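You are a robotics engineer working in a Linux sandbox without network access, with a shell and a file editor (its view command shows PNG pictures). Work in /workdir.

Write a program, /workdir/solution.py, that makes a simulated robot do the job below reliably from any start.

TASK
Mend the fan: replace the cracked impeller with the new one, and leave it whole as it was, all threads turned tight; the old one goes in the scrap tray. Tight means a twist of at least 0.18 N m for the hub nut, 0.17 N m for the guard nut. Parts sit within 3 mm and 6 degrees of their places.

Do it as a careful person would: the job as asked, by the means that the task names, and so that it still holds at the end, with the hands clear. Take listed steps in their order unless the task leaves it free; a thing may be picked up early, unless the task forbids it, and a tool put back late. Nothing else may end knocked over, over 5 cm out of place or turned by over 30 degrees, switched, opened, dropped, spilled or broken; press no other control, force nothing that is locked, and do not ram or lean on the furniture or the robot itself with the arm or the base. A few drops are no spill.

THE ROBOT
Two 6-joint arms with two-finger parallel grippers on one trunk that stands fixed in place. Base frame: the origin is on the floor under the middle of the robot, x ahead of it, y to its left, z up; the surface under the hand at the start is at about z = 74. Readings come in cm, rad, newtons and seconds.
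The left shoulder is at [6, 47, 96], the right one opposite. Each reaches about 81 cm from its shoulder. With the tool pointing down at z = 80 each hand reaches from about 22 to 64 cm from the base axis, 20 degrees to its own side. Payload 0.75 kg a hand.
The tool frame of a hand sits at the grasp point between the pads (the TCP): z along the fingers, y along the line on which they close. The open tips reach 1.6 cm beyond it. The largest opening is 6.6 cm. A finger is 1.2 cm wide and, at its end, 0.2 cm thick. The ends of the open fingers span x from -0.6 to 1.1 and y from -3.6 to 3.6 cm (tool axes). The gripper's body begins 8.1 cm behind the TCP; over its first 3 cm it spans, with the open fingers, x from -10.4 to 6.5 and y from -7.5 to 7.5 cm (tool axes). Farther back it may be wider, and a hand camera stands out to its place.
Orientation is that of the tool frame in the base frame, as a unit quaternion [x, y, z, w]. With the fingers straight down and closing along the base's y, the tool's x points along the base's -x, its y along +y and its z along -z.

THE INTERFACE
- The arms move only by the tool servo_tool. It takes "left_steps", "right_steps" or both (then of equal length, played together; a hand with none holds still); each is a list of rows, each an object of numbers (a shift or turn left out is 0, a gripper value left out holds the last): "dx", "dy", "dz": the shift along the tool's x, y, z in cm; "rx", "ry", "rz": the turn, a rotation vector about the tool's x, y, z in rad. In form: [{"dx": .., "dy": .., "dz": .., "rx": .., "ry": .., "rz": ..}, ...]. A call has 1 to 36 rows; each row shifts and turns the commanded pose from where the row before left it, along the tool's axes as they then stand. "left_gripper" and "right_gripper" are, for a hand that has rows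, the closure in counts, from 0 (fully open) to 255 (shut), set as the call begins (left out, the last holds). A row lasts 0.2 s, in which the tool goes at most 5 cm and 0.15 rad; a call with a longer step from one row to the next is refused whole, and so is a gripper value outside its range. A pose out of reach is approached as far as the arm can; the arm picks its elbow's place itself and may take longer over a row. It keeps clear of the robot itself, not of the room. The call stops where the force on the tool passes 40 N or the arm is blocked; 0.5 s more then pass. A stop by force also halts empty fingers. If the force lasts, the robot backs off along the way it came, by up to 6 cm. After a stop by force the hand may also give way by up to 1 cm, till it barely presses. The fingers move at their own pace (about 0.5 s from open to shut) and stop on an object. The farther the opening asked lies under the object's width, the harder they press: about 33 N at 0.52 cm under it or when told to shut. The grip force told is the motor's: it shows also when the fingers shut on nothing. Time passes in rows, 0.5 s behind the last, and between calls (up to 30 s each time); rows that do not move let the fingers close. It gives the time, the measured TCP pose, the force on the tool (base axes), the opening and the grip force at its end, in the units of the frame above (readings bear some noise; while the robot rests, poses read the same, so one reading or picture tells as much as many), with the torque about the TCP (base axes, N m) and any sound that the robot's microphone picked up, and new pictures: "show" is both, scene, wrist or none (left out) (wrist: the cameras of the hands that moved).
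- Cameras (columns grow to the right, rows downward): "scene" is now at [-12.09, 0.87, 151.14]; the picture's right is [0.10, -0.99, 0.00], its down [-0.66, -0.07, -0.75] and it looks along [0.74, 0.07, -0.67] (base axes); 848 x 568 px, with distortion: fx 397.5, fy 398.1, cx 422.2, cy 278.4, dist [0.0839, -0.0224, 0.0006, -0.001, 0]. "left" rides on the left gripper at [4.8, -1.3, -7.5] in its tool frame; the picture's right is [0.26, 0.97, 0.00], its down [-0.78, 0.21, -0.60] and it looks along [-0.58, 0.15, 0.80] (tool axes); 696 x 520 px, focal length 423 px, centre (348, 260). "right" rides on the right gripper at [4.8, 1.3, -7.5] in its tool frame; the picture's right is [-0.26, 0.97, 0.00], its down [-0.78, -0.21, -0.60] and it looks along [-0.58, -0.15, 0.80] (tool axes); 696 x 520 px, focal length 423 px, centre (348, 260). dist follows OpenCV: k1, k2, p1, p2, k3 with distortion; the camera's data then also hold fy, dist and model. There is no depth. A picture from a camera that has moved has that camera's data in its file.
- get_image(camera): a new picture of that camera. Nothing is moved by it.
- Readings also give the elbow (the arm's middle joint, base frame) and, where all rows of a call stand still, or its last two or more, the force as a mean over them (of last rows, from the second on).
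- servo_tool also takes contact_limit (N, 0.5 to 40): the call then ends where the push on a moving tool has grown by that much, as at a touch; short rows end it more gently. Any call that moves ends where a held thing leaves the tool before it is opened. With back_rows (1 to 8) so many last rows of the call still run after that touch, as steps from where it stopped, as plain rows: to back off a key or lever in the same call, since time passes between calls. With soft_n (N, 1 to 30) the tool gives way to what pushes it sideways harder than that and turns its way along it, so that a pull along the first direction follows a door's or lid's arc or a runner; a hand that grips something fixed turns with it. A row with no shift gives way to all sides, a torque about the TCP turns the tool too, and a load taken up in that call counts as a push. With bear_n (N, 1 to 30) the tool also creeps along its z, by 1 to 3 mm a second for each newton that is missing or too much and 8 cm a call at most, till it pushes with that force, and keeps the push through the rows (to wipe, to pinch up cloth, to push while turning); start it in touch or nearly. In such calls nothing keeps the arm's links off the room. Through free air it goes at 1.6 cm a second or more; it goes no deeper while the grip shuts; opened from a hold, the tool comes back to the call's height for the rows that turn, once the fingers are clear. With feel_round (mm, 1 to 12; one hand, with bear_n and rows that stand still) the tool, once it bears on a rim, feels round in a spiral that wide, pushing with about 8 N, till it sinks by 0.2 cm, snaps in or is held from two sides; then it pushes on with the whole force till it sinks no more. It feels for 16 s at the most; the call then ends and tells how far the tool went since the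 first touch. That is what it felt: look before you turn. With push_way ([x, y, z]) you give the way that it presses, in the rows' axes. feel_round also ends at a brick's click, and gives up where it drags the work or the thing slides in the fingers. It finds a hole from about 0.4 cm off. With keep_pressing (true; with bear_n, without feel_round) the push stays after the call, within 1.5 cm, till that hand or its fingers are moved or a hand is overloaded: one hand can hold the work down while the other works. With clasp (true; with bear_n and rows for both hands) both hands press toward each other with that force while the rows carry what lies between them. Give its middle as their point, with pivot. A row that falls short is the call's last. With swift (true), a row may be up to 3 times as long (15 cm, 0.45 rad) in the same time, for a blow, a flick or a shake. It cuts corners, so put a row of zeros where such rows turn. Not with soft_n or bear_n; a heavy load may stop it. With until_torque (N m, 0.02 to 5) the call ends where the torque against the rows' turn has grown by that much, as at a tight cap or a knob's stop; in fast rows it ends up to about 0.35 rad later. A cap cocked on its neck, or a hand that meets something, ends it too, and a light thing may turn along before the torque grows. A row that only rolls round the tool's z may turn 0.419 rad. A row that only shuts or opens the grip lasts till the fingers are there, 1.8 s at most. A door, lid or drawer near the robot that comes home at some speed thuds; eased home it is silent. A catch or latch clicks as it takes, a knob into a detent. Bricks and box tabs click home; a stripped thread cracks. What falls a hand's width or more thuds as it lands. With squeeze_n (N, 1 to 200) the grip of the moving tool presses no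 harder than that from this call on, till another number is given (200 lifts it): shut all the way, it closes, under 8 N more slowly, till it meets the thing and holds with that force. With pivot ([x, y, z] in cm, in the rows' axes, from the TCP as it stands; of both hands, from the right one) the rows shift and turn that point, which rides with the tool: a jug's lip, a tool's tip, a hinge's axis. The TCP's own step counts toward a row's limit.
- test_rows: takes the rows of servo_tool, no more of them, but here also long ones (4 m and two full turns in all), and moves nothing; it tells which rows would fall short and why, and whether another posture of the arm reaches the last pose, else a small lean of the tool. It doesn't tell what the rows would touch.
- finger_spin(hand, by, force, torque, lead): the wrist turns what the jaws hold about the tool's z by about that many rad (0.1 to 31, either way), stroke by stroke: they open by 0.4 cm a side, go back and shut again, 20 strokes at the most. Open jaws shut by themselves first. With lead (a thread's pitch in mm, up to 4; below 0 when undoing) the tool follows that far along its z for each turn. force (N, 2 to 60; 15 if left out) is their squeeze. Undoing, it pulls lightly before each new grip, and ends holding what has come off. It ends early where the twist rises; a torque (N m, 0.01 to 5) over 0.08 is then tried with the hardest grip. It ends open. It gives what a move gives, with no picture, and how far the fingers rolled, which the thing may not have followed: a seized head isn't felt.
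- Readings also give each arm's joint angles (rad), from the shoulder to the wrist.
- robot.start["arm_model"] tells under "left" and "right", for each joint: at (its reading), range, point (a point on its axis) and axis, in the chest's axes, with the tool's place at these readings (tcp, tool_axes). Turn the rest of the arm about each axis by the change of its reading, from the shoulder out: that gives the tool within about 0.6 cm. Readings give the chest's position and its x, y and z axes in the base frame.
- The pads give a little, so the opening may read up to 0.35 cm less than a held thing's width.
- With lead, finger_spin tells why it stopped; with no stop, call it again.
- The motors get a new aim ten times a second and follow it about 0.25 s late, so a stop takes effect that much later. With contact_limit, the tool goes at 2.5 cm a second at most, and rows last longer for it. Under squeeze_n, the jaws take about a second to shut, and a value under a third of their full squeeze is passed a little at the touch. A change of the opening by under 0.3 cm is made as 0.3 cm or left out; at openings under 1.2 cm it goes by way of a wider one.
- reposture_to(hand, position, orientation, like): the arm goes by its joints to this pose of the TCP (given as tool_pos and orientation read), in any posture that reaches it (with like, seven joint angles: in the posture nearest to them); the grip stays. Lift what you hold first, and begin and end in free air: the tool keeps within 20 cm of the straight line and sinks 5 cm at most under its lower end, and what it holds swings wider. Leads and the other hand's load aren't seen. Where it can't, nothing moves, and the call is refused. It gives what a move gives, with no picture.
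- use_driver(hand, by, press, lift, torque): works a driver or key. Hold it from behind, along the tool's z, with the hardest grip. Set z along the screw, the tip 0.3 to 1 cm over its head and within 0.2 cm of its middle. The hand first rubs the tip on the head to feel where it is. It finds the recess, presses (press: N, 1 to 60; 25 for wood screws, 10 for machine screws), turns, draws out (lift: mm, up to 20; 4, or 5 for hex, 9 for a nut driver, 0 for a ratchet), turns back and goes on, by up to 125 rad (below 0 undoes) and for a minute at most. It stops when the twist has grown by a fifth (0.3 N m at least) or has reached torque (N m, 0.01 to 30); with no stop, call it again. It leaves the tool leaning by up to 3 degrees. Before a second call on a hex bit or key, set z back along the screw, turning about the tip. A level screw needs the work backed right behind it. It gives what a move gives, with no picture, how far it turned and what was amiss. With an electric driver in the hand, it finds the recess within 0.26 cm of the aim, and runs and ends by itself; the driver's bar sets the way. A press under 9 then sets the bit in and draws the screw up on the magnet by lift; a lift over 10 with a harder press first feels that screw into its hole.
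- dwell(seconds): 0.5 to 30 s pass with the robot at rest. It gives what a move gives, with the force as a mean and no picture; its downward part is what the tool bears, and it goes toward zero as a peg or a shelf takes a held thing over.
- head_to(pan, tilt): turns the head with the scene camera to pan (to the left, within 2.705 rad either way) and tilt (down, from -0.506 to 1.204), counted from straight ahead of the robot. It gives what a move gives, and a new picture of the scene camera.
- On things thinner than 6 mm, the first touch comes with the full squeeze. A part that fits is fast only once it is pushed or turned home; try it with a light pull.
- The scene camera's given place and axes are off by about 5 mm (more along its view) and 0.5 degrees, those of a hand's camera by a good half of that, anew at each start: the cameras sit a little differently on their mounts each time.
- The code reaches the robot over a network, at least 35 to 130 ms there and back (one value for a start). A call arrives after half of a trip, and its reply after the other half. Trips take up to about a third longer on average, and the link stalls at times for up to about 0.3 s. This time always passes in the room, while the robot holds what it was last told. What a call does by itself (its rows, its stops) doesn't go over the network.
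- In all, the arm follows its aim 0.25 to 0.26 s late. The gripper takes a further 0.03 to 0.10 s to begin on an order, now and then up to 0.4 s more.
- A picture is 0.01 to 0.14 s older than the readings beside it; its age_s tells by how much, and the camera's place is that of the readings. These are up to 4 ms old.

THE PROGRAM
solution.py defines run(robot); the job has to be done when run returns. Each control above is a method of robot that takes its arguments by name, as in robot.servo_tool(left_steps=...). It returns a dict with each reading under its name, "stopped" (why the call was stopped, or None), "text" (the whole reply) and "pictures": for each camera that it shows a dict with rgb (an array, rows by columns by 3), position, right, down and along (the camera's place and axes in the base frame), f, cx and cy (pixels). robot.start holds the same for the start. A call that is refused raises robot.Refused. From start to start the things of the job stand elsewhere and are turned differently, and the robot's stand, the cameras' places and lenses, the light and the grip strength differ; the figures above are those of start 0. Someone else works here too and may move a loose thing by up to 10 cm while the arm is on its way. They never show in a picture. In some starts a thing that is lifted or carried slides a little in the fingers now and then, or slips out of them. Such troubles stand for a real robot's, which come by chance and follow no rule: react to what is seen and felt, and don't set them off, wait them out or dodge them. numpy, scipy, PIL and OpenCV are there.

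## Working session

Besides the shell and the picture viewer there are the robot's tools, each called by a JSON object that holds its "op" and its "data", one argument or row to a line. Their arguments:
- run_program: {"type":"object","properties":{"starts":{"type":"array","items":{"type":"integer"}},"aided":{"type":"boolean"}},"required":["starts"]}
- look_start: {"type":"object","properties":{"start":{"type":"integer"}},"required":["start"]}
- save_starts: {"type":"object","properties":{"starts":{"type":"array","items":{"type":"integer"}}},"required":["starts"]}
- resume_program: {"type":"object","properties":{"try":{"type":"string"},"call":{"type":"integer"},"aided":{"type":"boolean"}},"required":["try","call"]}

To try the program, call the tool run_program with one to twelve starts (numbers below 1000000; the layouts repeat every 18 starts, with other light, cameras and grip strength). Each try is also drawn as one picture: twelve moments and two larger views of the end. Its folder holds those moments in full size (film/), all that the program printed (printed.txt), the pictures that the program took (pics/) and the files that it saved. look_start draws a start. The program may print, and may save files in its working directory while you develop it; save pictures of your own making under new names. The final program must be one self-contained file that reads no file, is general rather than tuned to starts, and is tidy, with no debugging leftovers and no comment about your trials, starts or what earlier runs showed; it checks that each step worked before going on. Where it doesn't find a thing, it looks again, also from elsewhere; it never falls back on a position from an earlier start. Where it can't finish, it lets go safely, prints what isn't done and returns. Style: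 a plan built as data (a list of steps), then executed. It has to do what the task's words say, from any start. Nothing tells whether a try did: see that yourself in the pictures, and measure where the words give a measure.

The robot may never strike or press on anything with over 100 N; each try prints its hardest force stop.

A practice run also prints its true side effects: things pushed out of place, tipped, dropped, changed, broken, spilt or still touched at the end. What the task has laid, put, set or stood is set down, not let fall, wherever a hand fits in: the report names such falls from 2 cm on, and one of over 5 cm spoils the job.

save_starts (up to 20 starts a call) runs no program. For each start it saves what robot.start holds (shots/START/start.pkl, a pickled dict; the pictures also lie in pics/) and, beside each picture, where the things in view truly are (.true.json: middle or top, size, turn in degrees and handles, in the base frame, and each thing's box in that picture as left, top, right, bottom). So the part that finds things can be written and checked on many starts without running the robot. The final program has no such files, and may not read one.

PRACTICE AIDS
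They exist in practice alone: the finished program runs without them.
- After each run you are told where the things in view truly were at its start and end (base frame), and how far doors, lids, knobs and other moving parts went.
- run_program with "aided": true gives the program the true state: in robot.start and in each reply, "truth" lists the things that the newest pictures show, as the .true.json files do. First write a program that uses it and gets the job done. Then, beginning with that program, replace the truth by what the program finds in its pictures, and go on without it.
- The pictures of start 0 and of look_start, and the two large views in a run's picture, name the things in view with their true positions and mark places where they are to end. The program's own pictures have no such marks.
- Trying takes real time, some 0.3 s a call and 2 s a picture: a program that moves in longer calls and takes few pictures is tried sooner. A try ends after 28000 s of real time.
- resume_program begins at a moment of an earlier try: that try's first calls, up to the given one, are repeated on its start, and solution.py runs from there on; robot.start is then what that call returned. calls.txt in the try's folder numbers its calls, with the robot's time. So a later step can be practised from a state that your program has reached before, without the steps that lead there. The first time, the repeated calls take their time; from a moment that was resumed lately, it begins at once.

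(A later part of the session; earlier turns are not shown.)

```bash
cd /workdir && cat src/p7_job.py
```

```text
# ---------------------------------------------------------------- the job

THREAD = 6 * TURN - 3 * DEGREE       # from where a thread takes to where its nut bears
# A guard nut's neck has eight corners. Near the seat they jam on the spoke beside it unless the guard lies away from that nut,
# and one seated nut clamps the guard. So each nut is started at such an angle that it has its last corner behind it
# a little short of the seat, and there it waits until the guard has been centred between all three.
CORNERS, START_ANGLE, WAIT_ANGLE = TURN / 8, 18 * DEGREE, 36 * DEGREE
CATCH_RANGE, WAITS = 280 * DEGREE, (12.5 * DEGREE, 21 * DEGREE)     # the slack within which a nut may jam, and may wait
TIGHT = 0.31                         # N m as read at the wrist, whose friction is part of the reading
ROCKING_SLIDE = 4.5                  # how far the fan slides when its guard is rocked
HUB_BORE = pose((-0.11, 0, 0))       # where the held hub nut's bore lies from the middle of its outline
LEANING_ROLL = 2.7                   # the wrist's roll at which a leaning hand has its camera on top
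TRIES = 12


class Job(Bench):
    def __init__(self, robot):
        super().__init__(robot)
        self.home = self.charted_tray = None
        self.jams = 0
        self.aside = 0.5                                     # where a nut first touches its stud, by turns to either side

    # ---- getting ready

    def calibrate(self):
        for hand in (self.right, self.left):
            self.rest(hand)
            hand.calibrate()

    def take_stock(self):
        view, self.new.pose = self.seek(spot_impeller, "new impeller")
        self.tray = spot_tray(view)
        if self.tray is None:
            self.tray = self.seek(spot_tray, "scrap tray")[1]

    def make_room(self, rocking=None):
        """Draws the fan to where the arms reach it, with room for it to slide when the guard is rocked away from a nut."""
        view, seen = self.seek(spot_fan, "fan")
        self.fan, self.free = seen, free_table(view, seen)
        self.backdrop = backdrop(self.free | (distance_from(self.new.pose[:3, 3]) < 12) | (distance_from(self.tray[:3, 3]) < 17))
        self.find_fan(self.left)
        self.skew = (self.fan - seen)[:3, 3]
        if length(self.skew[:2]) > 4:
            raise Trouble("the fan has been moved")
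        self.home = self.fan if self.home is None else self.home
        slide = None if rocking is None else -ROCKING_SLIDE * (seen @ post(rocking))[:3, 0]
        shift = working_shift(self.free, seen, (self.left.shoulder - self.skew[:2], self.right.shoulder), slide)
        self.draw_fan(self.fan[:3, 3] + shift, 0.9)

    # ---- work at the guard's knob

    def straddle_knob(self, bearings, tips=13.4):
        hand = self.left
        bearing = min(bearings, key=lambda a: abs(hand.roll_at(hand.over(self.fan @ spin(a), tips))))
        self.travel(hand, hand.over(self.fan @ spin(bearing), 15.8), GUARD.gape)
        self.sight_fan(hand, 45, turns=(-0.05, 0, 0.05))
        hand.settle(hand.over(self.fan @ spin(bearing), 15.0), 0.2)
        self.sight_fan(hand)
        hand.settle(hand.over(self.fan @ spin(bearing), tips), 0.12, 3)

    def grip_knob(self, bearings):
        """Grips the knob; gives the commanded pose and the tool's place."""
        hand = self.left
        self.straddle_knob(bearings)
        hand.grip(0)
        self.check_grip(hand, self.guard)
        return hand.aim, hand.tool[:3, 3]

    def leave_knob(self, base, start):
        hand = self.left
        for _ in range(2):
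            moved = (hand.tool[:3, 3] - start) * [1, 1, 0]
            hand.play(hand.way(pose(moved) @ base, 0.7))
        self.fan = pose(moved) @ self.fan
        hand.grip(GUARD.gape)
        hand.shift((0, 0, 3), 1.5)
        self.sight_fan(hand, 45, turns=(-0.1, -0.05, 0, 0.05, 0.1))

    def draw_fan(self, goal, within):
        hand = self.left
        for attempt in range(4):
            if length((goal - self.fan[:3, 3])[:2]) < within * (1 + attempt / 2):
                return
            base, start = self.grip_knob(np.arange(6) * TURN / 6)
            by = goal - self.fan[:3, 3]
            for _ in range(30):
                moved = hand.tool[:3, 3] - start
                rest = (by - moved) * [1, 1, 0]
                if length(rest) < 0.3 or length(((hand.aim - base)[:3, 3] - moved)[:2]) > 5:
                    break
                hand.shift(rest * min(1, 1.8 / length(rest)) + UP * np.clip(0.03 * (hand.force[2] + 2), -0.3, 0.3), 0.6)
            self.leave_knob(base, start)
        raise Trouble("the fan doesn't slide")

    def rock_guard(self, k):
        """Walks the guard away from a nut that still clamps it."""
        hand = self.left
        base, start = self.grip_knob((k * THIRD, k * THIRD + np.pi))
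        axes = (self.fan @ post(k))[:3, :3]
        for _ in range(3):
            away = axes[:, 0] @ (hand.tool[:3, 3] - start) - 2.5
            for side, up in ((0, 0), (1.2, 1.3), (0, 0), (-1.2, 1.3)):
                hand.play(hand.way(pose(axes @ (away, side, up)) @ base, 0.7))
                hand.grip(0)
        hand.play(hand.way(pose(axes @ (away, 0, 0)) @ base, 0.7))
        self.leave_knob(base, start)

    def push_guard(self, k, sense=-1):
        """Pushes the unclamped guard away from a nut or towards it, with one finger on its knob."""
        hand = self.left
        self.straddle_knob((k * THIRD + np.pi / 2, k * THIRD - np.pi / 2), 13.5)
        base, start, away = hand.aim, hand.tool[:3, 3], sense * (self.fan @ post(k))[:3, 0]
        for push in np.arange(0.3, 2.8, 0.3):
            hand.play([pose(push * away) @ base])
            if (hand.tool[:3, 3] - start) @ away > 1.05:
                break
        hand.play([pose(push * share * away) @ base for share in (0.6, 0.3, 0.2)])
        hand.shift((0, 0, 4))

    def wind_guard(self, sense):
        """Twists the knob and leads it round in circles the other way: the guard rolls between the nuts until it bears on all three."""
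        hand, rows = self.left, np.arange(36)
        base, start = self.grip_knob(np.arange(6) * TURN / 6)
        radii, twists = np.interp(rows, (-1, 2, 22, 35), (0, 1.4, 1.4, 0)), np.interp(rows, (-1, 2, 35), (0, 0.08, 0.16))
        hand.play(3 * [pose(radii[i] * spin(-sense * i * TURN / 9)[:3, 0]) @ base @ spin(-sense * twists[i]) for i in rows])
        self.leave_knob(hand.aim, start)

    # ---- turning nuts

    def grip_height(self, nut):
        """The tips stay over the guard's wires."""
        return max(nut.tips, 12.1 - nut.place[2, 3]) if nut.kind is GUARD_NUT else nut.tips

    def straddle(self, nut, roll):
        hand = self.left
        self.travel(hand, hand.over(self.fan @ nut.place, 4, roll), nut.gape)
        self.sight_fan(hand, 45, turns=(-0.05, 0, 0.05))
        nut.pose = self.fan @ nut.place
        self.centre(hand, nut, nut.top + 0.55, 0.2, roll)
        self.centre(hand, nut, self.grip_height(nut), 0.15, roll)

    def release(self, nut):
        self.left.grip(nut.gape)
        self.sight(self.left, nut)
        self.left.shift((0, 0, 3.5))

    def regrip(self, nut, roll):
        hand = self.left
        rise = (self.grasp(hand, nut, self.grip_height(nut)) - hand.tool)[2, 3]
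        hand.roll(roll, np.clip(rise, -0.1, 0.1), nut.gape)
        self.centre(hand, nut, self.grip_height(nut), 0.22, roll, there=True)

    def stroke(self, nut, by, shut=True):
        """Turns a nut anticlockwise by this much, following its thread; gives the twist against that."""
        hand, before = self.left, self.left.wrist
        hand.roll(hand.roll_at(hand.aim) - by, PITCH * by / TURN, 0 if shut else None)
        self.check_grip(hand, nut)
        by, twist = before - hand.wrist, -np.sign(by) * hand.torque[2]
        nut.angle += by
        nut.pose = nut.pose @ pose((0, 0, PITCH * by / TURN), (0, 0, by))
        return twist

    def creep(self, nut, goal, limit):
        """Turns a gripped nut to an angle in small steps, unless it stalls or the twist passes a limit; gives the greatest twist of late."""
        hand, sense = self.left, np.sign(goal - nut.angle)
        twists, stalled = [0.0], 0
        while sense * (goal - nut.angle) > DEGREE and twists[-1] < limit and stalled < 9:
            if sense * hand.wrist < 0.05 - ROLL_LIMIT:
                self.regrip(nut, sense * ROLL_LIMIT)
                hand.grip(0)
            before = nut.angle
            careful = twists[-1] > 0.15 or abs(nut.slack) < 15 * DEGREE or limit < 0.3
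            twists.append(self.stroke(nut, sense * min(0.06 if careful else 0.16, sense * (goal - nut.angle)), False))
            if max(twists[-2:]) > 0.22 and nut.kind is GUARD_NUT:     # the pads may slip: go by the ridges
                nut.angle = before + 0.6 * (nut.angle - before)
                self.sight(hand, nut, 0)
            nut.twists.append((nut.angle, twists[-1]))
            moves = sense * (nut.angle - before) > 0.02 and nut.kind is GUARD_NUT
            stalled = stalled + 1 if twists[-1] > 0.2 and not moves else 0
        return max(twists[-9:])

    def spin_to(self, nut, goal):
        """Turns a straddled nut, clear of its seat, to an angle by whole strokes; ends with it gripped."""
        hand, sense = self.left, np.sign(goal - nut.angle)
        while sense * (goal - nut.angle) > 10 * DEGREE:
            if ROLL_LIMIT + sense * hand.wrist < 0.3:
                self.regrip(nut, sense * ROLL_LIMIT)
            if self.stroke(nut, sense * min(sense * (goal - nut.angle), ROLL_LIMIT + sense * hand.roll_at(hand.aim))) > 0.3:
                raise Trouble("the %s turns hard" % nut.name)

    def slacken(self, k):
        hand, nut = self.left, self.nuts[k]
        for _ in range(5):
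            self.straddle(nut, ROLL_LIMIT)
            if nut.slack < CATCH_RANGE:
                hand.grip(0)
                self.creep(nut, nut.snug + CATCH_RANGE, np.inf)
            if nut.slack > CATCH_RANGE - 2 * DEGREE:
                self.spin_to(nut, nut.snug + 1.8 * TURN)
                return self.release(nut)
            self.release(nut)
            self.make_room(k)
            self.rock_guard(k)
        raise Trouble("a guard nut stays caught")

    def unscrew(self, nut):
        hand = self.left
        if not nut.fitted:
            return
        self.straddle(nut, ROLL_LIMIT)
        if nut.slack < 0.5:
            hand.grip(0)
            self.creep(nut, nut.snug + 0.5, np.inf)
        self.spin_to(nut, nut.snug + 6.3 * TURN)
        while nut.slack < 10 * TURN:
            if hand.opening > nut.width + 0.3:
                hand.grip(0)
            if self.lift(hand, nut, 2.4, 0.3, 6):
                return
            self.spin_to(nut, nut.angle + 1.9 * ROLL_LIMIT)
        raise Trouble("the %s doesn't come off" % nut.name)

    def take_off_nut(self, k):
        nut = self.hub_nut if k is None else self.nuts[k]
        self.unscrew(nut)
        self.park(nut)

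    # ---- guard and impellers off

    def take_off_guard(self):
        hand, part = self.left, self.guard
        if part.fitted:
            self.bearing = min(np.pi + np.arange(3) * THIRD, key=lambda a: abs(hand.roll_at(hand.over(self.fan @ spin(a), 15))))
            self.travel(hand, hand.over(self.fan @ spin(self.bearing), 17), part.gape)
            self.sight_fan(hand, 45, turns=(-0.05, 0, 0.05))
            part.pose = self.fan @ part.seat
            self.pick(hand, part, height=2.8, step=0.4)
        self.park(part)

    def place_in_tray(self, held):
        T = lifted(self.tray, D.tray_floor)
        return T @ spin(self.handy_turn(self.right, self.old, T, held, LEANING_ROLL)[1])

    def find_tray(self):
        """The head finds the tray; the empty hand then looks at it, if it can from the posture in which it will bring the impeller."""
        hand, charted = self.right, self.seek(spot_tray, "scrap tray")[1]
        if hand.load:
            self.tray = pose((charted - self.charted_tray)[:3, 3]) @ self.tray
        else:
            self.tray, held = charted, self.coming_hold(hand, self.old)
            if self.old.hold is None:
                self.travel(hand, lifted(self.place_in_tray(held), 9) @ inverse(held), WIDEST)
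                view = hand.look()
            else:
                view = next(self.look_round(hand, self.old, charted[:3, 3], (30, 36)))
            guess = spot_tray(view)
            fits = [refine([(view, tray)], (charted if guess is None else guess) @ spin(turn), (1, 1, 0.5, 0.03, 0.03, 0.1), (16, 12, 8, 4, 3, 2))
                    for turn in (0, TURN / 4)]
            self.tray = found(best(fits), "scrap tray")
        self.charted_tray = charted

    def take_off_impeller(self):
        hand, part, fan = self.right, self.old, self.fan
        lean = self.usual_grip(hand, part)[1]
        try:
            self.travel(hand, hand.over(fan, 16, lean=lean), part.gape)
            view = self.sight_fan(hand, 90, turns=(-0.1, -0.05, 0, 0.05, 0.1), lifts=(-1, 0, 1))
            part.pose = self.impeller_on_shaft(view, 0.2).pose
        finally:
            self.fan = fan                                   # it stays as the left arm reads it
        self.pick(hand, part, lean=lean, height=7.2, step=0.8)

    def scrap_impeller(self):
        hand, part = self.right, self.old
        self.rest(self.left)
        if part.fitted:
            part.pose = self.fan @ part.seat
        elif part.astray:
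            self.hunt(hand, part)
        self.find_tray()
        if part.fitted:
            self.take_off_impeller()
        self.take(hand, part)
        T = self.place_in_tray(hand.held)
        self.travel(hand, lifted(T, 7) @ inverse(hand.held))
        self.sight_load(hand)
        hand.poise(lifted(T, 4.6) @ inverse(hand.held), 0.3)
        hand.lower(7.5, 0.3, 6)
        self.sight_load(hand)
        lying = hand.tool @ hand.held
        if lying[2, 3] > max(T[2, 3], TABLE) + 1.3 or lying[2, 2] < 0.97:
            raise Trouble("the cracked impeller doesn't get down into the tray")
        self.let_go(hand)
        part.hold = None

    # ---- putting parts on

    def feel_for(self, T, hole, doubt, bite):
        """Taps about the tool's pose T, where a miss has left the best chance, until the load sinks onto its stud; gives that place."""
        hand, misses = self.left, [0.0]
        places = np.stack(np.meshgrid(*[np.linspace(-4, 4, 81) * doubt] * 2), -1)
        chance = (1 + (places ** 2).sum(2) / 6 / doubt ** 2) ** -3
        for _ in range(15):
            aim = places.reshape(-1, 2)[ndimage.gaussian_filter(chance, 8 * hole / doubt).argmax()]
            reached = aim + hand.tap(pose(np.r_[aim, 0]) @ T)[:2]
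            if hand.force[2] < 3.5:
                hand.lower(bite + 0.3, max(0.1, bite / 5), 3, T[:3, :3] @ hand.held[:3, :3] @ -UP)
            height = (hand.tool - T)[2, 3]
            if height < max(np.median(misses), 0) - bite:
                return pose(np.r_[reached, 0]) @ T
            misses.append(height)
            chance *= 1 - 0.9 / (1 + (np.linalg.norm(places - reached, axis=2) / hole) ** 6)
        raise Trouble("the %s doesn't find its place" % hand.load.name)

    def push_home(self, part):
        """Lowers the load along its studs or shaft, and lets go once it is seen to lie on its seat."""
        hand, seat = self.left, self.fan @ part.seat
        holes = np.array([post(k)[:3, 3] for k in range(3)]) * (part is self.guard)
        for _ in range(7):
            hand.lower(6, 0.3, 4, -seat[:3, 2])
            self.sight_load(hand)
            lying = inverse(seat) @ hand.tool @ hand.held
            if np.linalg.norm((apply(lying, holes) - holes)[:, :2], axis=1).max() > 0.6:
                break
            if lying[2, 3] < 0.35 and lying[2, 2] > np.cos(0.045):
                part.fitted = True
                return self.let_go(hand)
            if hand.force[2] > 22:
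                hand.shift(0.6 * seat[:3, 2])
            hand.wiggle()
        raise Trouble("the %s doesn't go home" % part.name)

    def bring(self, part, top, gap, doubt):
        """Holds a part with a gap over the top of its studs or shaft; gives the tool's pose for the first tap.

        The part will hide the fan, so the empty hand first looks at that from the same posture.
        """
        hand = self.left

        def goals(held):
            turn = 0 if part is self.guard else self.handy_turn(hand, part, self.fan @ part.seat, held, LEANING_ROLL)[1]
            return lambda height, held: self.fan @ pose((0, 0, top + height), (0, 0, turn)) @ inverse(held)

        self.rest(self.right)
        self.recover(part)
        if hand.load is not part:
            held = self.coming_hold(hand, part)
            goal = goals(held)
            self.travel(hand, goal(3.5, held), part.gape)
            self.sight_fan(hand, 60, turns=(-0.05, 0, 0.05))
            hand.poise(goal(gap, held), 0.2)
            self.sight_fan(hand)
            self.take(hand, part)
        goal = goals(hand.held)
        self.travel(hand, goal(4, hand.held))
        self.sight_load(hand)
        hand.poise(goal(gap, hand.held))
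        self.sight_load(hand)
        self.sight_fan(hand, 18, doubt)
        return goal(0.25, hand.held)

    def fit_impeller(self):
        if not self.new.fitted:
            self.feel_for(self.bring(self.new, D.shaft_top, 1.2, (0.2, 0.2, 0.1, 0.004, 0.004, 0.02)), 0.12, 0.2, 0.9)
            self.push_home(self.new)

    def fit_guard(self):
        if not self.guard.fitted:
            self.feel_for(self.bring(self.guard, D.stud_top, 0.9, (0.15, 0.15, 0.05, 0.003, 0.003, 0.01)), 0.08, 0.13, 0.8)
            self.push_home(self.guard)

    def follow_load(self, nut):
        """Keeps count of a nut's angle while it may still roll between the pads."""
        with suppress(Trouble):
            self.sight_load(self.left)
        nut.pose = self.left.tool @ self.left.held
        nut.angle += wrap(heading(inverse(self.fan @ nut.seat) @ nut.pose) - nut.angle)

    def start_thread(self, nut):
        """Sets a nut on its stud, gives it a turn, and tries with a pull whether the thread has taken."""
        hand, on_post = self.left, nut.kind is GUARD_NUT
        self.recover(nut)
        self.take(hand, nut)
        top = nut.seat @ pose((0, 0, (D.stud_top if on_post else D.shaft_top) - nut.seat[2, 3]))
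        self.travel(hand, hand.carrying(self.fan @ top @ pose((0, 0, 5)), -2.8))
        self.sight_load(hand)
        self.sight_fan(hand, 45, turns=(-0.05, 0, 0.05))
        angle = heading(inverse(self.fan @ top) @ hand.carrying(self.fan @ top, -2.82) @ hand.held)
        angle -= (angle - START_ANGLE - nut.corner) % CORNERS * on_post

        def goal(height):
            return self.fan @ top @ pose((0, 0, height), (0, 0, angle)) @ inverse(hand.held)

        hand.poise(goal(3.5), 0.15)
        view = self.sight_fan(hand, 18, NEAR_DOUBT)
        if on_post:
            rise = pose((0, 0, D.stud_top))
            fit = locate(view, stud, self.fan @ top @ inverse(rise), (0.15, 0.15, 0.001, 1e-4, 1e-4, 1e-4), 9)
            top = inverse(self.fan) @ fit.pose @ rise if fit.support > 0.4 else top
        hand.poise(goal(0.6))
        self.sight_load(hand)
        if abs(hand.held[0, 3] + PAD_MIDDLE[0, 3]) > 0.3:
            self.park(nut)
            raise Trouble("the %s had slid in the fingers" % nut.name)
        self.sight_fan(hand, 18, NEAR_DOUBT)
        # A touch beside the hole gives the height, and with it the depth that the picture left in doubt.
        self.aside = -self.aside
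        T = goal(0)
        hand.poise(T @ pose((0, self.aside, -0.45)), 0.15)
        if not hand.lower(1.5, 0.1, 3):
            raise Trouble("the %s doesn't touch its stud" % nut.name)
        ray = (T @ hand.mount)[:3, 3] - (T @ hand.held)[:3, 3]
        T = pose(ray * (hand.tool - T)[2, 3] / ray[2]) @ T @ (np.eye(4) if on_post else HUB_BORE)
        for _ in range(3):
            T = self.feel_for(T, 0.06, 0.11, 0.12)
            self.follow_load(nut)
            if abs(wrap(nut.angle - angle)) < 3 * DEGREE or not on_post:
                break
            T = T @ spin(wrap(nut.angle - angle))
        nut.snug = nut.angle - THREAD
        nut.wait = np.clip((nut.corner + WAIT_ANGLE - nut.snug) % CORNERS, WAITS[0] + DEGREE, WAITS[1])
        for share in (1 / 3, 1 / 2, 1):
            self.stroke(nut, share * (hand.roll_at(hand.aim) - ROLL_LIMIT), False)
            self.follow_load(nut)
        if not hand.pull(2.1, 0.3, 6):
            raise Trouble("the thread of the %s hasn't taken" % nut.name)
        hand.load, nut.fitted = None, True
        self.release(nut)

    def screw_on(self, k):
        """Screws a nut on to short of where it can catch."""
        nut = self.hub_nut if k is None else self.nuts[k]
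        if not nut.fitted:
            self.start_thread(nut)
        self.straddle(nut, -ROLL_LIMIT)
        strokes = (nut.slack - CATCH_RANGE) // (2 * ROLL_LIMIT)
        self.spin_to(nut, nut.angle - max(strokes, 0) * 1.99 * ROLL_LIMIT)
        self.release(nut)

    def set_nut(self, nut, slack, limit=np.inf, tight=0.0):
        """Turns a nut that is near its seat to a slack, unless the twist passes a limit, and on until it is tight; gives the twist."""
        self.straddle(nut, np.sign(slack - nut.slack) * ROLL_LIMIT)
        self.left.grip(0)
        if slack < CATCH_RANGE < nut.slack:
            self.spin_to(nut, nut.snug + CATCH_RANGE)
        twist = self.creep(nut, nut.snug + slack, limit)
        if twist < tight - 0.02:
            twist = self.creep(nut, nut.snug - 2 * TURN, tight)
        self.release(nut)
        return twist

    def tighten_hub_nut(self):
        twist = self.set_nut(self.hub_nut, -2 * TURN, TIGHT + 0.04)
        if twist < TIGHT - 0.02:
            raise Trouble("the hub nut doesn't get tight")
        print("hub nut tight: %.2f N m" % twist)

    def drive_home(self, nut):
        """Tells whether a guard nut got tight: on its seat the twist rises gently, on a corner all at once."""
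        nut.twists = []
        firm = self.set_nut(nut, -14 * DEGREE, 0.45, TIGHT) > TIGHT - 0.05
        gentle = np.mean([twist for angle, twist in nut.twists if 4.5 * DEGREE < angle - nut.angle < 16 * DEGREE] or 0) > 0.12
        if nut.slack > -9.5 * DEGREE:
            return False
        if gentle:
            nut.snug = min(nut.snug, nut.angle + 18 * DEGREE)
        nut.counted = nut.counted and gentle
        return firm and gentle

    def unclamp_guard(self):
        for nut in sorted(self.nuts, key=lambda nut: nut.wait):
            if nut.slack < nut.wait - 1.5 * DEGREE:
                self.set_nut(nut, nut.wait)

    def jammed(self, nut, back):
        """Frees a nut from a corner. As the guard didn't give way, it sat wedged, or a waiting nut clamped it."""
        self.set_nut(nut, max(nut.slack + back, nut.wait))
        for other in self.nuts:
            if other is not nut and other.slack < CORNERS and (nut.slack > 2 * CORNERS or back < 0):
                other.wait = np.clip(other.wait + (2, -4, 2)[self.jams % 3] * DEGREE, *WAITS)
                self.set_nut(other, other.wait)
        self.wind_guard(-1)
        self.count_jam()

    def count_jam(self):
        self.jams += 1
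        for nut in self.nuts:
            nut.counted = nut.counted and self.jams != 4
        raise Trouble("a guard nut jammed")

    def raise_guard_nuts(self):
        """Turns the nuts back to where they can't jam."""
        self.unclamp_guard()
        if all(nut.slack < CORNERS for nut in self.nuts):
            self.wind_guard(-1)
        for k, nut in reversed(list(enumerate(self.nuts))):
            if nut.slack < CATCH_RANGE - 10 * DEGREE:
                self.push_guard(k)
                self.set_nut(nut, CATCH_RANGE)
                if nut.slack < CATCH_RANGE - 10 * DEGREE:
                    self.jammed(nut, -12 * DEGREE)

    def feel_corners(self, k):
        """Has a neighbour clamp the guard close to a nut, which then jams just short of a corner."""
        nut, clamp = self.nuts[k], self.nuts[k - 1]
        self.raise_guard_nuts()
        self.push_guard(k, 1)
        self.drive_home(clamp)
        if self.set_nut(nut, 2 * CORNERS, 0.24) < 0.24:
            raise Trouble("the corners of a guard nut can't be felt")
        nut.corner = nut.angle - 5 * DEGREE
        self.set_nut(nut, CATCH_RANGE)
        self.set_nut(clamp, CATCH_RANGE)

    def order_corners(self):
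        """Feels for the corners of any nut that has lost count of them, and starts it anew on its thread."""
        for k, nut in list(enumerate(self.nuts)) * 3:
            if not nut.fitted:
                self.screw_on(k)
            if not nut.counted and all(other.fitted for other in self.nuts):
                self.feel_corners(k)
                self.unscrew(nut)
                nut.counted = True
                self.screw_on(k)

    def tighten_guard_nuts(self):
        self.order_corners()
        self.unclamp_guard()
        for k, nut in enumerate(self.nuts):
            if nut.slack > nut.wait + 4 * DEGREE:
                self.push_guard(k)
                self.set_nut(nut, nut.wait, 0.45)
                if nut.slack > nut.wait + 4 * DEGREE:
                    self.jammed(nut, 12 * DEGREE)
        self.wind_guard(1)
        short = [nut for nut in self.nuts if not self.drive_home(nut)]
        if short:
            for nut in self.nuts:
                nut.wait = np.clip(nut.wait - (0.5 if nut in short else 2) * DEGREE, *WAITS)
            self.count_jam()
        print("guard nuts tight:", ", ".join("%.2f N m at %.0f degrees past the seat" % (max(twist for _, twist in nut.twists), -nut.slack / DEGREE)
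                                             for nut in self.nuts))

    def put_fan_back(self):
        self.draw_fan(self.home[:3, 3], 1.5)
        if abs(wrap(heading(self.fan) - heading(self.home))) > 0.4:
            raise Trouble("the fan stands turned")

    def stand_clear(self):
        for hand in (self.right, self.left):
            self.rest(hand)

    # ---- carrying out the plan

    def back_off(self, afresh):
        """Gets the hands free of the work and looks at the fan again; for a fresh start the load is set down."""
        for part in self.loose(self.left.load or self.right.load):
            part.astray = part.astray or part.hold is not None
        for hand in (self.left, self.right):
            hand.lag = np.zeros(6)
            if not hand.load and hand.opening < WIDEST - 1.2:
                hand.grip(hand.opening + 0.9)
            if hand.tool[2, 3] < TABLE + 19:
                hand.shift((0, 0, min(6, TABLE + 20 - hand.tool[2, 3])), 1)
        if self.left.load and afresh:
            self.park(self.left.load)
        if self.fan is not None and not self.left.load and not self.right.load:
            self.rest(self.right)
            self.check_shaft(self.find_fan(self.left))

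    def unload(self, hand):
        if hand.load and hand.lower(30, 0.4, 6):
            self.let_go(hand)

    @staticmethod
    def attempt(step, *arguments):
        """Gives what went wrong, if anything did."""
        try:
            step(*arguments)
        except Exception as trouble:
            print("trouble:", trouble)
            return repr(trouble)[:50]

    def carry_out(self, plan):
        for number, (text, step, *arguments) in enumerate(plan):
            troubles = []
            for _ in range(TRIES):
                troubles.append(self.attempt(step, self, *arguments))
                if troubles[-1] is None:
                    break
                self.attempt(self.back_off, troubles.count(troubles[-1]) % 2 == 0)
            else:
                for hand in (self.right, self.left):
                    self.attempt(self.unload, hand)
                    self.attempt(self.rest, hand)
                print("not done:", "; ".join(text for text, *_ in plan[number:]))
                return
        print("done: the fan is mended")


PLAN = [
    ("find the hand cameras' places", Job.calibrate),
    ("find the new impeller and the tray", Job.take_stock),
    ("draw the fan within reach", Job.make_room, 2),
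    ("slacken the second guard nut", Job.slacken, 1),
    ("slacken the first guard nut", Job.slacken, 0),
    ("rock the guard away from the third nut", Job.rock_guard, 2),
    ("slacken the third guard nut", Job.slacken, 2),
    ("draw the fan between the arms", Job.make_room),
    *[("take off guard nut %d" % (k + 1), Job.take_off_nut, k) for k in range(3)],
    ("take off the guard", Job.take_off_guard),
    ("take off the hub nut", Job.take_off_nut, None),
    ("put the cracked impeller in the scrap tray", Job.scrap_impeller),
    ("fit the new impeller", Job.fit_impeller),
    ("screw on the hub nut", Job.screw_on, None),
    ("tighten the hub nut", Job.tighten_hub_nut),
    ("fit the guard", Job.fit_guard),
    *[("screw on guard nut %d" % (k + 1), Job.screw_on, k) for k in range(3)],
    ("tighten the guard nuts", Job.tighten_guard_nuts),
    ("put the fan back in its place", Job.put_fan_back),
    ("take the hands clear", Job.stand_clear),
]


def run(robot):
    Job(robot).carry_out(PLAN)
```

```bash
cd /workdir && cat src/p2_vision.py | sed -n 1,299p; cat mk2.sh
```

```text
# ---------------------------------------------------------------- fitting outlines to pictures

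# Points along an outline: place, tangent, outward direction, the radius of a wire (0 for an edge),
# what tells the inside from the outside, and a weight.
Outline = namedtuple("Outline", "points tangents outward radius kind weight")
ANY, BLUE, RED, WHITE, DARK = range(5)


def outline(points, tangents, outward=None, radius=0.0, kind=ANY, weight=1.0):
    ones = np.ones(len(points))
    outward = np.zeros(3) if outward is None else outward
    return Outline(points, tangents * ones[:, None], outward * ones[:, None], radius * ones,
                   (kind * ones).astype(int), weight * ones)


def joined(parts):
    return Outline(*(np.concatenate(field) for field in zip(*parts)))


def only(edges, keep):
    return Outline(*(field[keep] for field in edges))


def placed(T, edges):
    R = T[:3, :3]
    return edges._replace(points=apply(T, edges.points), tangents=edges.tangents @ R.T, outward=edges.outward @ R.T)


def circle(r, z, count=40, **how):
    a = (np.arange(count) + 0.5) * 2 * np.pi / count
    out = np.c_[np.cos(a), np.sin(a), 0 * a]
    return outline(r * out + z * UP, np.cross(UP, out), out, **how)


def line(a, b, count, **how):
    a, b = np.array(a, float), np.array(b, float)
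    return outline(a + (b - a) * ((np.arange(count) + 0.5) / count)[:, None], (b - a) / length(b - a), **how)


def drum(eye, r, bottom, top, count=40, **how):
    """The silhouette of an upright cylinder's two rims, seen from above."""
    rim = circle(r, top, count, **how)
    rim.points[rim.outward @ eye > r, 2] = bottom
    return rim


def behind(eye, points, r, bottom, top, centre=(0, 0)):
    """Which points an upright cylinder hides from the eye."""
    hidden = np.zeros(len(points), bool)
    for z in np.linspace(bottom, top, 7):
        along = (z - points[:, 2]) / (eye[2] - points[:, 2])
        crossing = points + (eye - points) * along[:, None]
        hidden |= (along > 1e-3) & (np.linalg.norm(crossing[:, :2] - centre, axis=1) < r)
    return hidden


class View:
    """A pinhole picture with its camera's pose, and a mask of what is not to be looked at."""

    def __init__(self, picture, camera):
        self.camera, self.f, self.rgb = camera, picture["f"], picture["rgb"]
        self.centre = np.array([picture["cx"], picture["cy"]]) - 0.5
        tone = cv2.GaussianBlur(np.sqrt(self.rgb.astype(np.float32) + 4), (0, 0), 0.8)
        r, g, b = cv2.split(tone)
        total = r + g + b
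        self.tone = tone
        self.insides = cv2.merge([30 * (b - r) / total, 45 * (r - g) / total, 0.5 * b + 15 * (b - r) / total, -total / 3])
        self.masked = np.zeros(tone.shape[:2], np.uint8)
        self.masked[:4] = self.masked[-4:] = self.masked[:, :4] = self.masked[:, -4:] = 1

    def local(self, points):
        return (points - self.camera[:3, 3]) @ self.camera[:3, :3]

    def project(self, points):
        d = self.local(points)
        return self.centre + self.f * d[..., :2] / np.maximum(d[..., 2:], 0.5)

    def rays(self, pixels):
        pixels = np.atleast_2d(pixels)
        return np.c_[(pixels - self.centre) / self.f, np.ones(len(pixels))] @ self.camera[:3, :3].T

    def on_plane(self, pixels, z):
        rays = self.rays(pixels)
        return self.camera[:3, 3] + rays * ((z - self.camera[2, 3]) / rays[:, 2:])

    def mask(self, pixels, margin=6):
        hull = cv2.convexHull(np.round(pixels).astype(np.int32))
        cv2.fillConvexPoly(self.masked, hull, 1)
        cv2.polylines(self.masked, [hull], True, 1, 2 * margin)

    def sees(self, points):
        x, y = np.clip(np.round(self.project(points)).astype(int), 0, np.array(self.masked.shape[::-1]) - 1).T
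        return (self.masked[y, x] == 0) & (self.local(points)[:, 2] > 2)

    def trace(self, shape, T, clip=True):
        """The outline of a shape at pose T, with its pixels, their outward normals and the wires' half widths."""
        edges = placed(T, shape(apply(inverse(T), self.camera[:3, 3])))
        edges = only(edges, self.sees(edges.points) if clip else self.local(edges.points)[:, 2] > 2)
        pixels = self.project(edges.points)
        along = self.project(edges.points + 0.01 * edges.tangents) - pixels
        normals = along[:, ::-1] * [1, -1] / (np.linalg.norm(along, axis=1)[:, None] + 1e-9)
        normals[((self.project(edges.points + 0.01 * edges.outward) - pixels) * normals).sum(1) < 0] *= -1
        return edges, pixels, normals, edges.radius * self.f / self.local(edges.points)[:, 2]

    def profiles(self, shape, T, reach):
        """How much the picture looks like the outline at each offset across it, from 0 to 1."""
        edges, pixels, normals, half = self.trace(shape, T)
        if not len(pixels):
            return edges, normals, np.zeros(3), np.zeros((0, 3))
        pad = 2 * int(half.max()) + 4
        steps = np.arange(-2 * reach - pad, 2 * reach + pad + 1) / 2
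        beside = (normals[:, ::-1] * [1, -1])[:, None, None] * np.array([-1.5, 0, 1.5])[:, None]
        grid = (pixels[:, None, None] + normals[:, None, None] * steps[:, None, None] + beside).astype(np.float32)
        grid = grid.reshape(len(pixels), -1, 2)

        def slope(image):
            values = cv2.remap(image, grid, None, cv2.INTER_LINEAR, borderMode=cv2.BORDER_REPLICATE)
            return np.gradient(values.reshape(len(pixels), len(steps), 3, -1).mean(2), axis=1)

        rows, index = np.arange(len(pixels))[:, None], np.arange(pad, len(steps) - pad)
        inward, width = -slope(self.insides)[rows[:, 0], :, np.maximum(edges.kind - 1, 0)], np.round(2 * half).astype(int)[:, None]
        wire = np.sqrt(np.maximum(inward[rows, index + width], 0) * np.maximum(-inward[rows, index - width], 0))
        strength = np.where(width > 0, wire, np.maximum(inward[rows, index], 0))
        strength = np.where(edges.kind[:, None] == ANY, np.linalg.norm(slope(self.tone)[rows, index], axis=2), strength)
        return edges, normals, steps[index], strength / (strength + 0.2)

    def match(self, shape, T, reach):
        """For each point of the outline: the offset to the picture's edge, its weight, and its slope by the pose."""
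        edges, normals, steps, strength = self.profiles(shape, T, reach + 1)
        rows = np.arange(len(normals))
        index = (strength * np.exp(-0.25 * (steps / reach) ** 2))[:, 1:-1].argmax(1) + 1
        before, peak, after = (strength[rows, index + k] for k in (-1, 0, 1))
        offset = steps[index] + 0.25 * np.clip((before - after) / np.minimum(before - 2 * peak + after, -1e-9), -2, 2)
        d = self.local(edges.points)
        pull = np.c_[normals, -(normals * d[:, :2]).sum(1) / d[:, 2]] * (self.f / d[:, 2:]) @ self.camera[:3, :3].T
        return offset, np.clip(2.5 * peak - 0.4, 0, 1), edges.weight, np.c_[pull, np.cross(edges.points - T[:3, 3], pull)]


Fit = namedtuple("Fit", "pose support count")


def best(fits):
    return max(fits, key=lambda fit: fit.support)


def fullest(fits):
    """The fit that explains most of a picture."""
    return max(fits, key=lambda fit: (fit.support - 0.2) * fit.count)


def refine(sights, T, spread, reaches=(8, 6, 4, 3, 2, 2), prior=None):
    """Pulls a pose onto the edges of (view, shape) pairs; spread is the doubt in its six parts (cm and rad, base axes)."""
    prior = T if prior is None else prior
    doubt = 1 / np.square(spread)
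    for reach in reaches:
        offset, clear, weight, slope = (np.concatenate(x) for x in zip(*(v.match(s, T, reach) for v, s in sights)))
        step, known = np.zeros(6), difference(T, prior)
        for scale in (0.6 * reach, 0.4 * reach, 0.25 * reach, 0.25 * reach):
            w = clear * weight / (1 + ((offset - slope @ step) / scale) ** 2) / max(1, reach / 3)
            step = np.linalg.solve(slope.T @ (slope * w[:, None]) + np.diag(doubt), slope.T @ (w * offset) - doubt * known)
        T = nudged(T, step)
    agree = clear * (np.abs(offset - slope @ step) < 1.2)
    return Fit(T, float((agree * weight).sum() / (weight.sum() + 1e-9)), len(offset))


def search(view, shape, guesses, reach, keep=3):
    """The best few of some guessed poses, each slid across the picture by up to reach pixels."""
    blur = 1.5
    slopes = [np.concatenate([cv2.Sobel(cv2.GaussianBlur(image, (0, 0), blur), -1, *order) / 8
                              for image in (view.tone.mean(2, keepdims=True).repeat(2, 2), view.insides)], axis=2)[..., 1:]
              for order in ((1, 0), (0, 1))]
    shifts = np.stack(np.meshgrid(*[np.arange(-reach, reach + 1, 3)] * 2), -1)
    limit = np.array(view.masked.shape[::-1]) - 1
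    found = []
    for T in guesses:
        edges, pixels, normals, half = view.trace(shape, T, clip=False)
        near = np.all((pixels > -reach) & (pixels < limit + reach), axis=1)
        normals[(half > 0) & (np.arange(len(half)) % 2 > 0)] *= -1
        pixels = pixels + normals * np.where(half > 0, np.maximum(half, blur), 0)[:, None]
        edges, pixels, normals = only(edges, near), pixels[near], normals[near]
        x, y = np.moveaxis(np.clip(np.round(pixels).astype(int) + shifts[:, :, None], 0, limit), -1, 0)
        slope = slopes[0][y, x, edges.kind] * normals[:, 0] + slopes[1][y, x, edges.kind] * normals[:, 1]
        strength = np.where(edges.kind == ANY, np.abs(slope), np.maximum(-slope, 0))
        score = ((strength / (strength + 0.15) - 0.2) * (view.masked[y, x] == 0)) @ edges.weight
        peaks = np.argwhere(score == ndimage.maximum_filter(score, 5))
        for i, j in sorted(peaks, key=lambda ij: -score[tuple(ij)])[:keep]:
            middle = edges.points.mean(0) if len(pixels) else T[:3, 3]
            there = view.on_plane(view.project(middle) + shifts[i, j], middle[2])[0]
            found.append((score[i, j], pose(there - middle) @ T))
    return [T for _, T in sorted(found, key=lambda f: -f[0])[:keep]]


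def locate(view, shape, guess, spread, reach=30, turns=(0,), lifts=(0,)):
    """Finds a shape near a guessed pose: a coarse search, then the refinement that the edges bear out best."""
    guesses = [lifted(guess, dz) @ spin(a) for a in turns for dz in lifts]
    return fullest(refine([(view, shape)], T, spread) for T in [guess] + search(view, shape, guesses, reach))


def discs(view):
    """The even, round patches of a picture, also if a crack runs over them: the middle of each, and its longer radius."""
    brush, found = cv2.getStructuringElement(cv2.MORPH_ELLIPSE, (5, 5)), []
    for tone in (view.tone, cv2.morphologyEx(view.tone, cv2.MORPH_CLOSE, brush)):
        blurred = cv2.GaussianBlur(tone, (0, 0), 1.0)
        rough = np.sqrt(sum(cv2.Sobel(blurred, -1, *order) ** 2 for order in ((1, 0), (0, 1))).mean(2)) / 8
        evens = [cv2.morphologyEx(np.uint8(rough < level), cv2.MORPH_OPEN, brush) for level in (0.04, 0.06, 0.09, 0.13, 0.2)]
        for contour in chain(*(cv2.findContours(even, cv2.RETR_LIST, cv2.CHAIN_APPROX_NONE)[0] for even in evens)):
            if 60 < len(contour) < 500:
                middle, axes, _ = cv2.fitEllipse(contour)
                oval = abs(cv2.contourArea(contour) - np.pi / 4 * np.prod(axes)) < 0.03 * np.prod(axes) and max(axes) < 3 * min(axes)
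                if oval and all(length(other - middle) > 3 for other, _ in found):
                    found.append((np.array(middle), max(axes) / 2 + 2.5))
    return found


def rank(view, edges, poses):
    """How well an outline runs along the picture's edges and wires, at each of many poses."""
    slope = (cv2.Sobel(view.tone, -1, 1, 0) + 1j * cv2.Sobel(view.tone, -1, 0, 1)) / 8
    grain, energy = (ndimage.gaussian_filter(x.mean(2), 2.0) for x in (slope ** 2, np.abs(slope) ** 2))
    grain = -grain / (energy + 0.02) * (view.masked == 0)
    scores = []
    for some in np.array_split(poses, len(poses) // 500 + 1):
        pixels, ahead = (view.project(points @ some[:, :3, :3].transpose(0, 2, 1) + some[:, None, :3, 3])
                         for points in (edges.points, edges.points + 0.01 * edges.tangents))
        x, y = np.moveaxis(np.clip(np.round(pixels).astype(int), 0, np.array(grain.shape[::-1]) - 1), -1, 0)
        scores.append((grain[y, x] * np.exp(-2j * np.angle((ahead - pixels) @ (1, 1j)))).real @ edges.weight)
    return np.concatenate(scores)


def scatter(view, edges, poses, span, jitter):
    """The best few poses of a search by chance; poses makes them from rows of numbers, which lie within a span."""
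    chance = np.random.default_rng(0)
    x = chance.uniform(-1, 1, (12000, len(span))) * span
    for spread in (1, 0.6, 0.3):
        good = x[np.argsort(-rank(view, edges, poses(x)))[:20]]
        x = np.r_[good, good.repeat(100, 0) + spread * chance.normal(size=(2000, len(span))) * jitter]
    return poses(good[:5])


def askew(view, shape, guess, spread):
    """Fits a shape that is about where it was guessed, though the camera may be turned from where it is read."""
    eye = view.camera[:3, 3]

    def poses(x):                                            # turn about the camera (3), shift (3)
        T = np.tile(np.eye(4), (len(x), 1, 1))
        T[:, :3, :3] = Rotation.from_rotvec(x[:, :3]).as_matrix()
        T[:, :3, 3] = eye + x[:, 3:] - T[:, :3, :3] @ eye
        return T @ guess

    starts = scatter(view, shape(apply(inverse(guess), eye)), poses, (0.15, 0.15, 0.15, 0.7, 0.7, 1.5), (0.012, 0.012, 0.02, 0.1, 0.1, 0.3))
    return fullest(refine([(view, shape)], T, spread) for T in starts)


def tumbled(view, shape, top, place):
    """Fits a shape that may be tilted in any way; the middle of its top, at this height over its foot, shows at a place."""
    def poses(x):                                            # tilt (2), heading, distance, shift (3)
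        T = np.tile(np.eye(4), (len(x), 1, 1))
        T[:, :3, :3] = (Rotation.from_rotvec(x[:, :3] * (1, 1, 0)) * Rotation.from_rotvec(x[:, :3] * UP)).as_matrix()
        T[:, :3, 3] = place + x[:, 3:4] * (place - view.camera[:3, 3]) + x[:, 4:] - top * T[:, :3, 2]
        return T

    starts = scatter(view, shape(200 * UP), poses, (1.2, 1.2, np.pi, 0.15, 0.1, 0.1, 0.1), (0.07, 0.07, 0.2, 0.02, 0.07, 0.07, 0.07))
    return best(refine([(view, shape)], T, (1, 1, 1, 0.1, 0.1, 0.1)) for T in starts)


# ---------------------------------------------------------------- the hand's fingers and camera

FINGER_TIP = 1.755


def finger_edges(opening):
    """For each finger: the two corners of its tip, and the directions in which its edges run back."""
    for side in (-1, 1):
        y = side * (opening / 2 - 0.01)
        yield (np.array([0.727, y, FINGER_TIP]), np.array([-0.251, y, FINGER_TIP]), np.array([0, side * 0.213, 0]),
               np.array([0.207, side * 0.419, -1]), np.array([-0.343, side * 0.092, -1]))


def fingers(opening):
    parts = []
    for front, back, thickness, outer, rear in finger_edges(opening):
        parts += [line(front, back, 16), line(back + 0.1 * rear, back + 2 * rear, 25),
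                  line(front + thickness + 0.1 * outer, front + thickness + 2 * outer, 25)]
    return lambda eye: joined(parts)


def mask_fingers(view, tool, opening):
    for front, back, thickness, outer, rear in finger_edges(opening):
        tips = view.project(apply(tool, [front + thickness, back, front]))
        farther = view.project(apply(tool, [front + thickness + outer, back + rear]))
        view.mask(np.r_[tips, tips[:2] + 40 * (farther - tips[:2])])


BODY = np.array([*product(np.linspace(-10.4, 6.5, 7), np.linspace(-7.5, 7.5, 6), (-8.1, -11)), *product((-5, 0, 5), (-5, 0, 5), (-15, -20))])


def hand_points(opening):
    """Points on the outside of the fingers, the gripper's body and the wrist."""
    return np.r_[BODY, [corner + back * way for front, rear_tip, thickness, outer, rear in finger_edges(opening) for back in (0, 1, 2, 4, 6, 8)
                        for corner, way in ((front + thickness, outer), (rear_tip, rear))]]
#!/bin/bash
# mk2.sh [-r RUN/state.pkl] [-s STOP] [extra.py] : development build;  mk2.sh final : the real file
cd /workdir
real() { first=1; for f in src/p[1-9]*.py; do [ $first = 1 ] || printf '\n\n'; first=0; cat $f; done; }
if [ "$1" = final ]; then real > solution.py; else
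R=None; S=None
while getopts r:s: o; do case $o in r) R="'$OPTARG'";; s) S=$OPTARG;; esac; done; shift $((OPTIND-1))
{ cat dev/rec.py; real; echo "RESUME, STOP = $R, $S"; cat dev/wrap.py "$@"; } > solution.py; fi
python3 -c "import solution"
```

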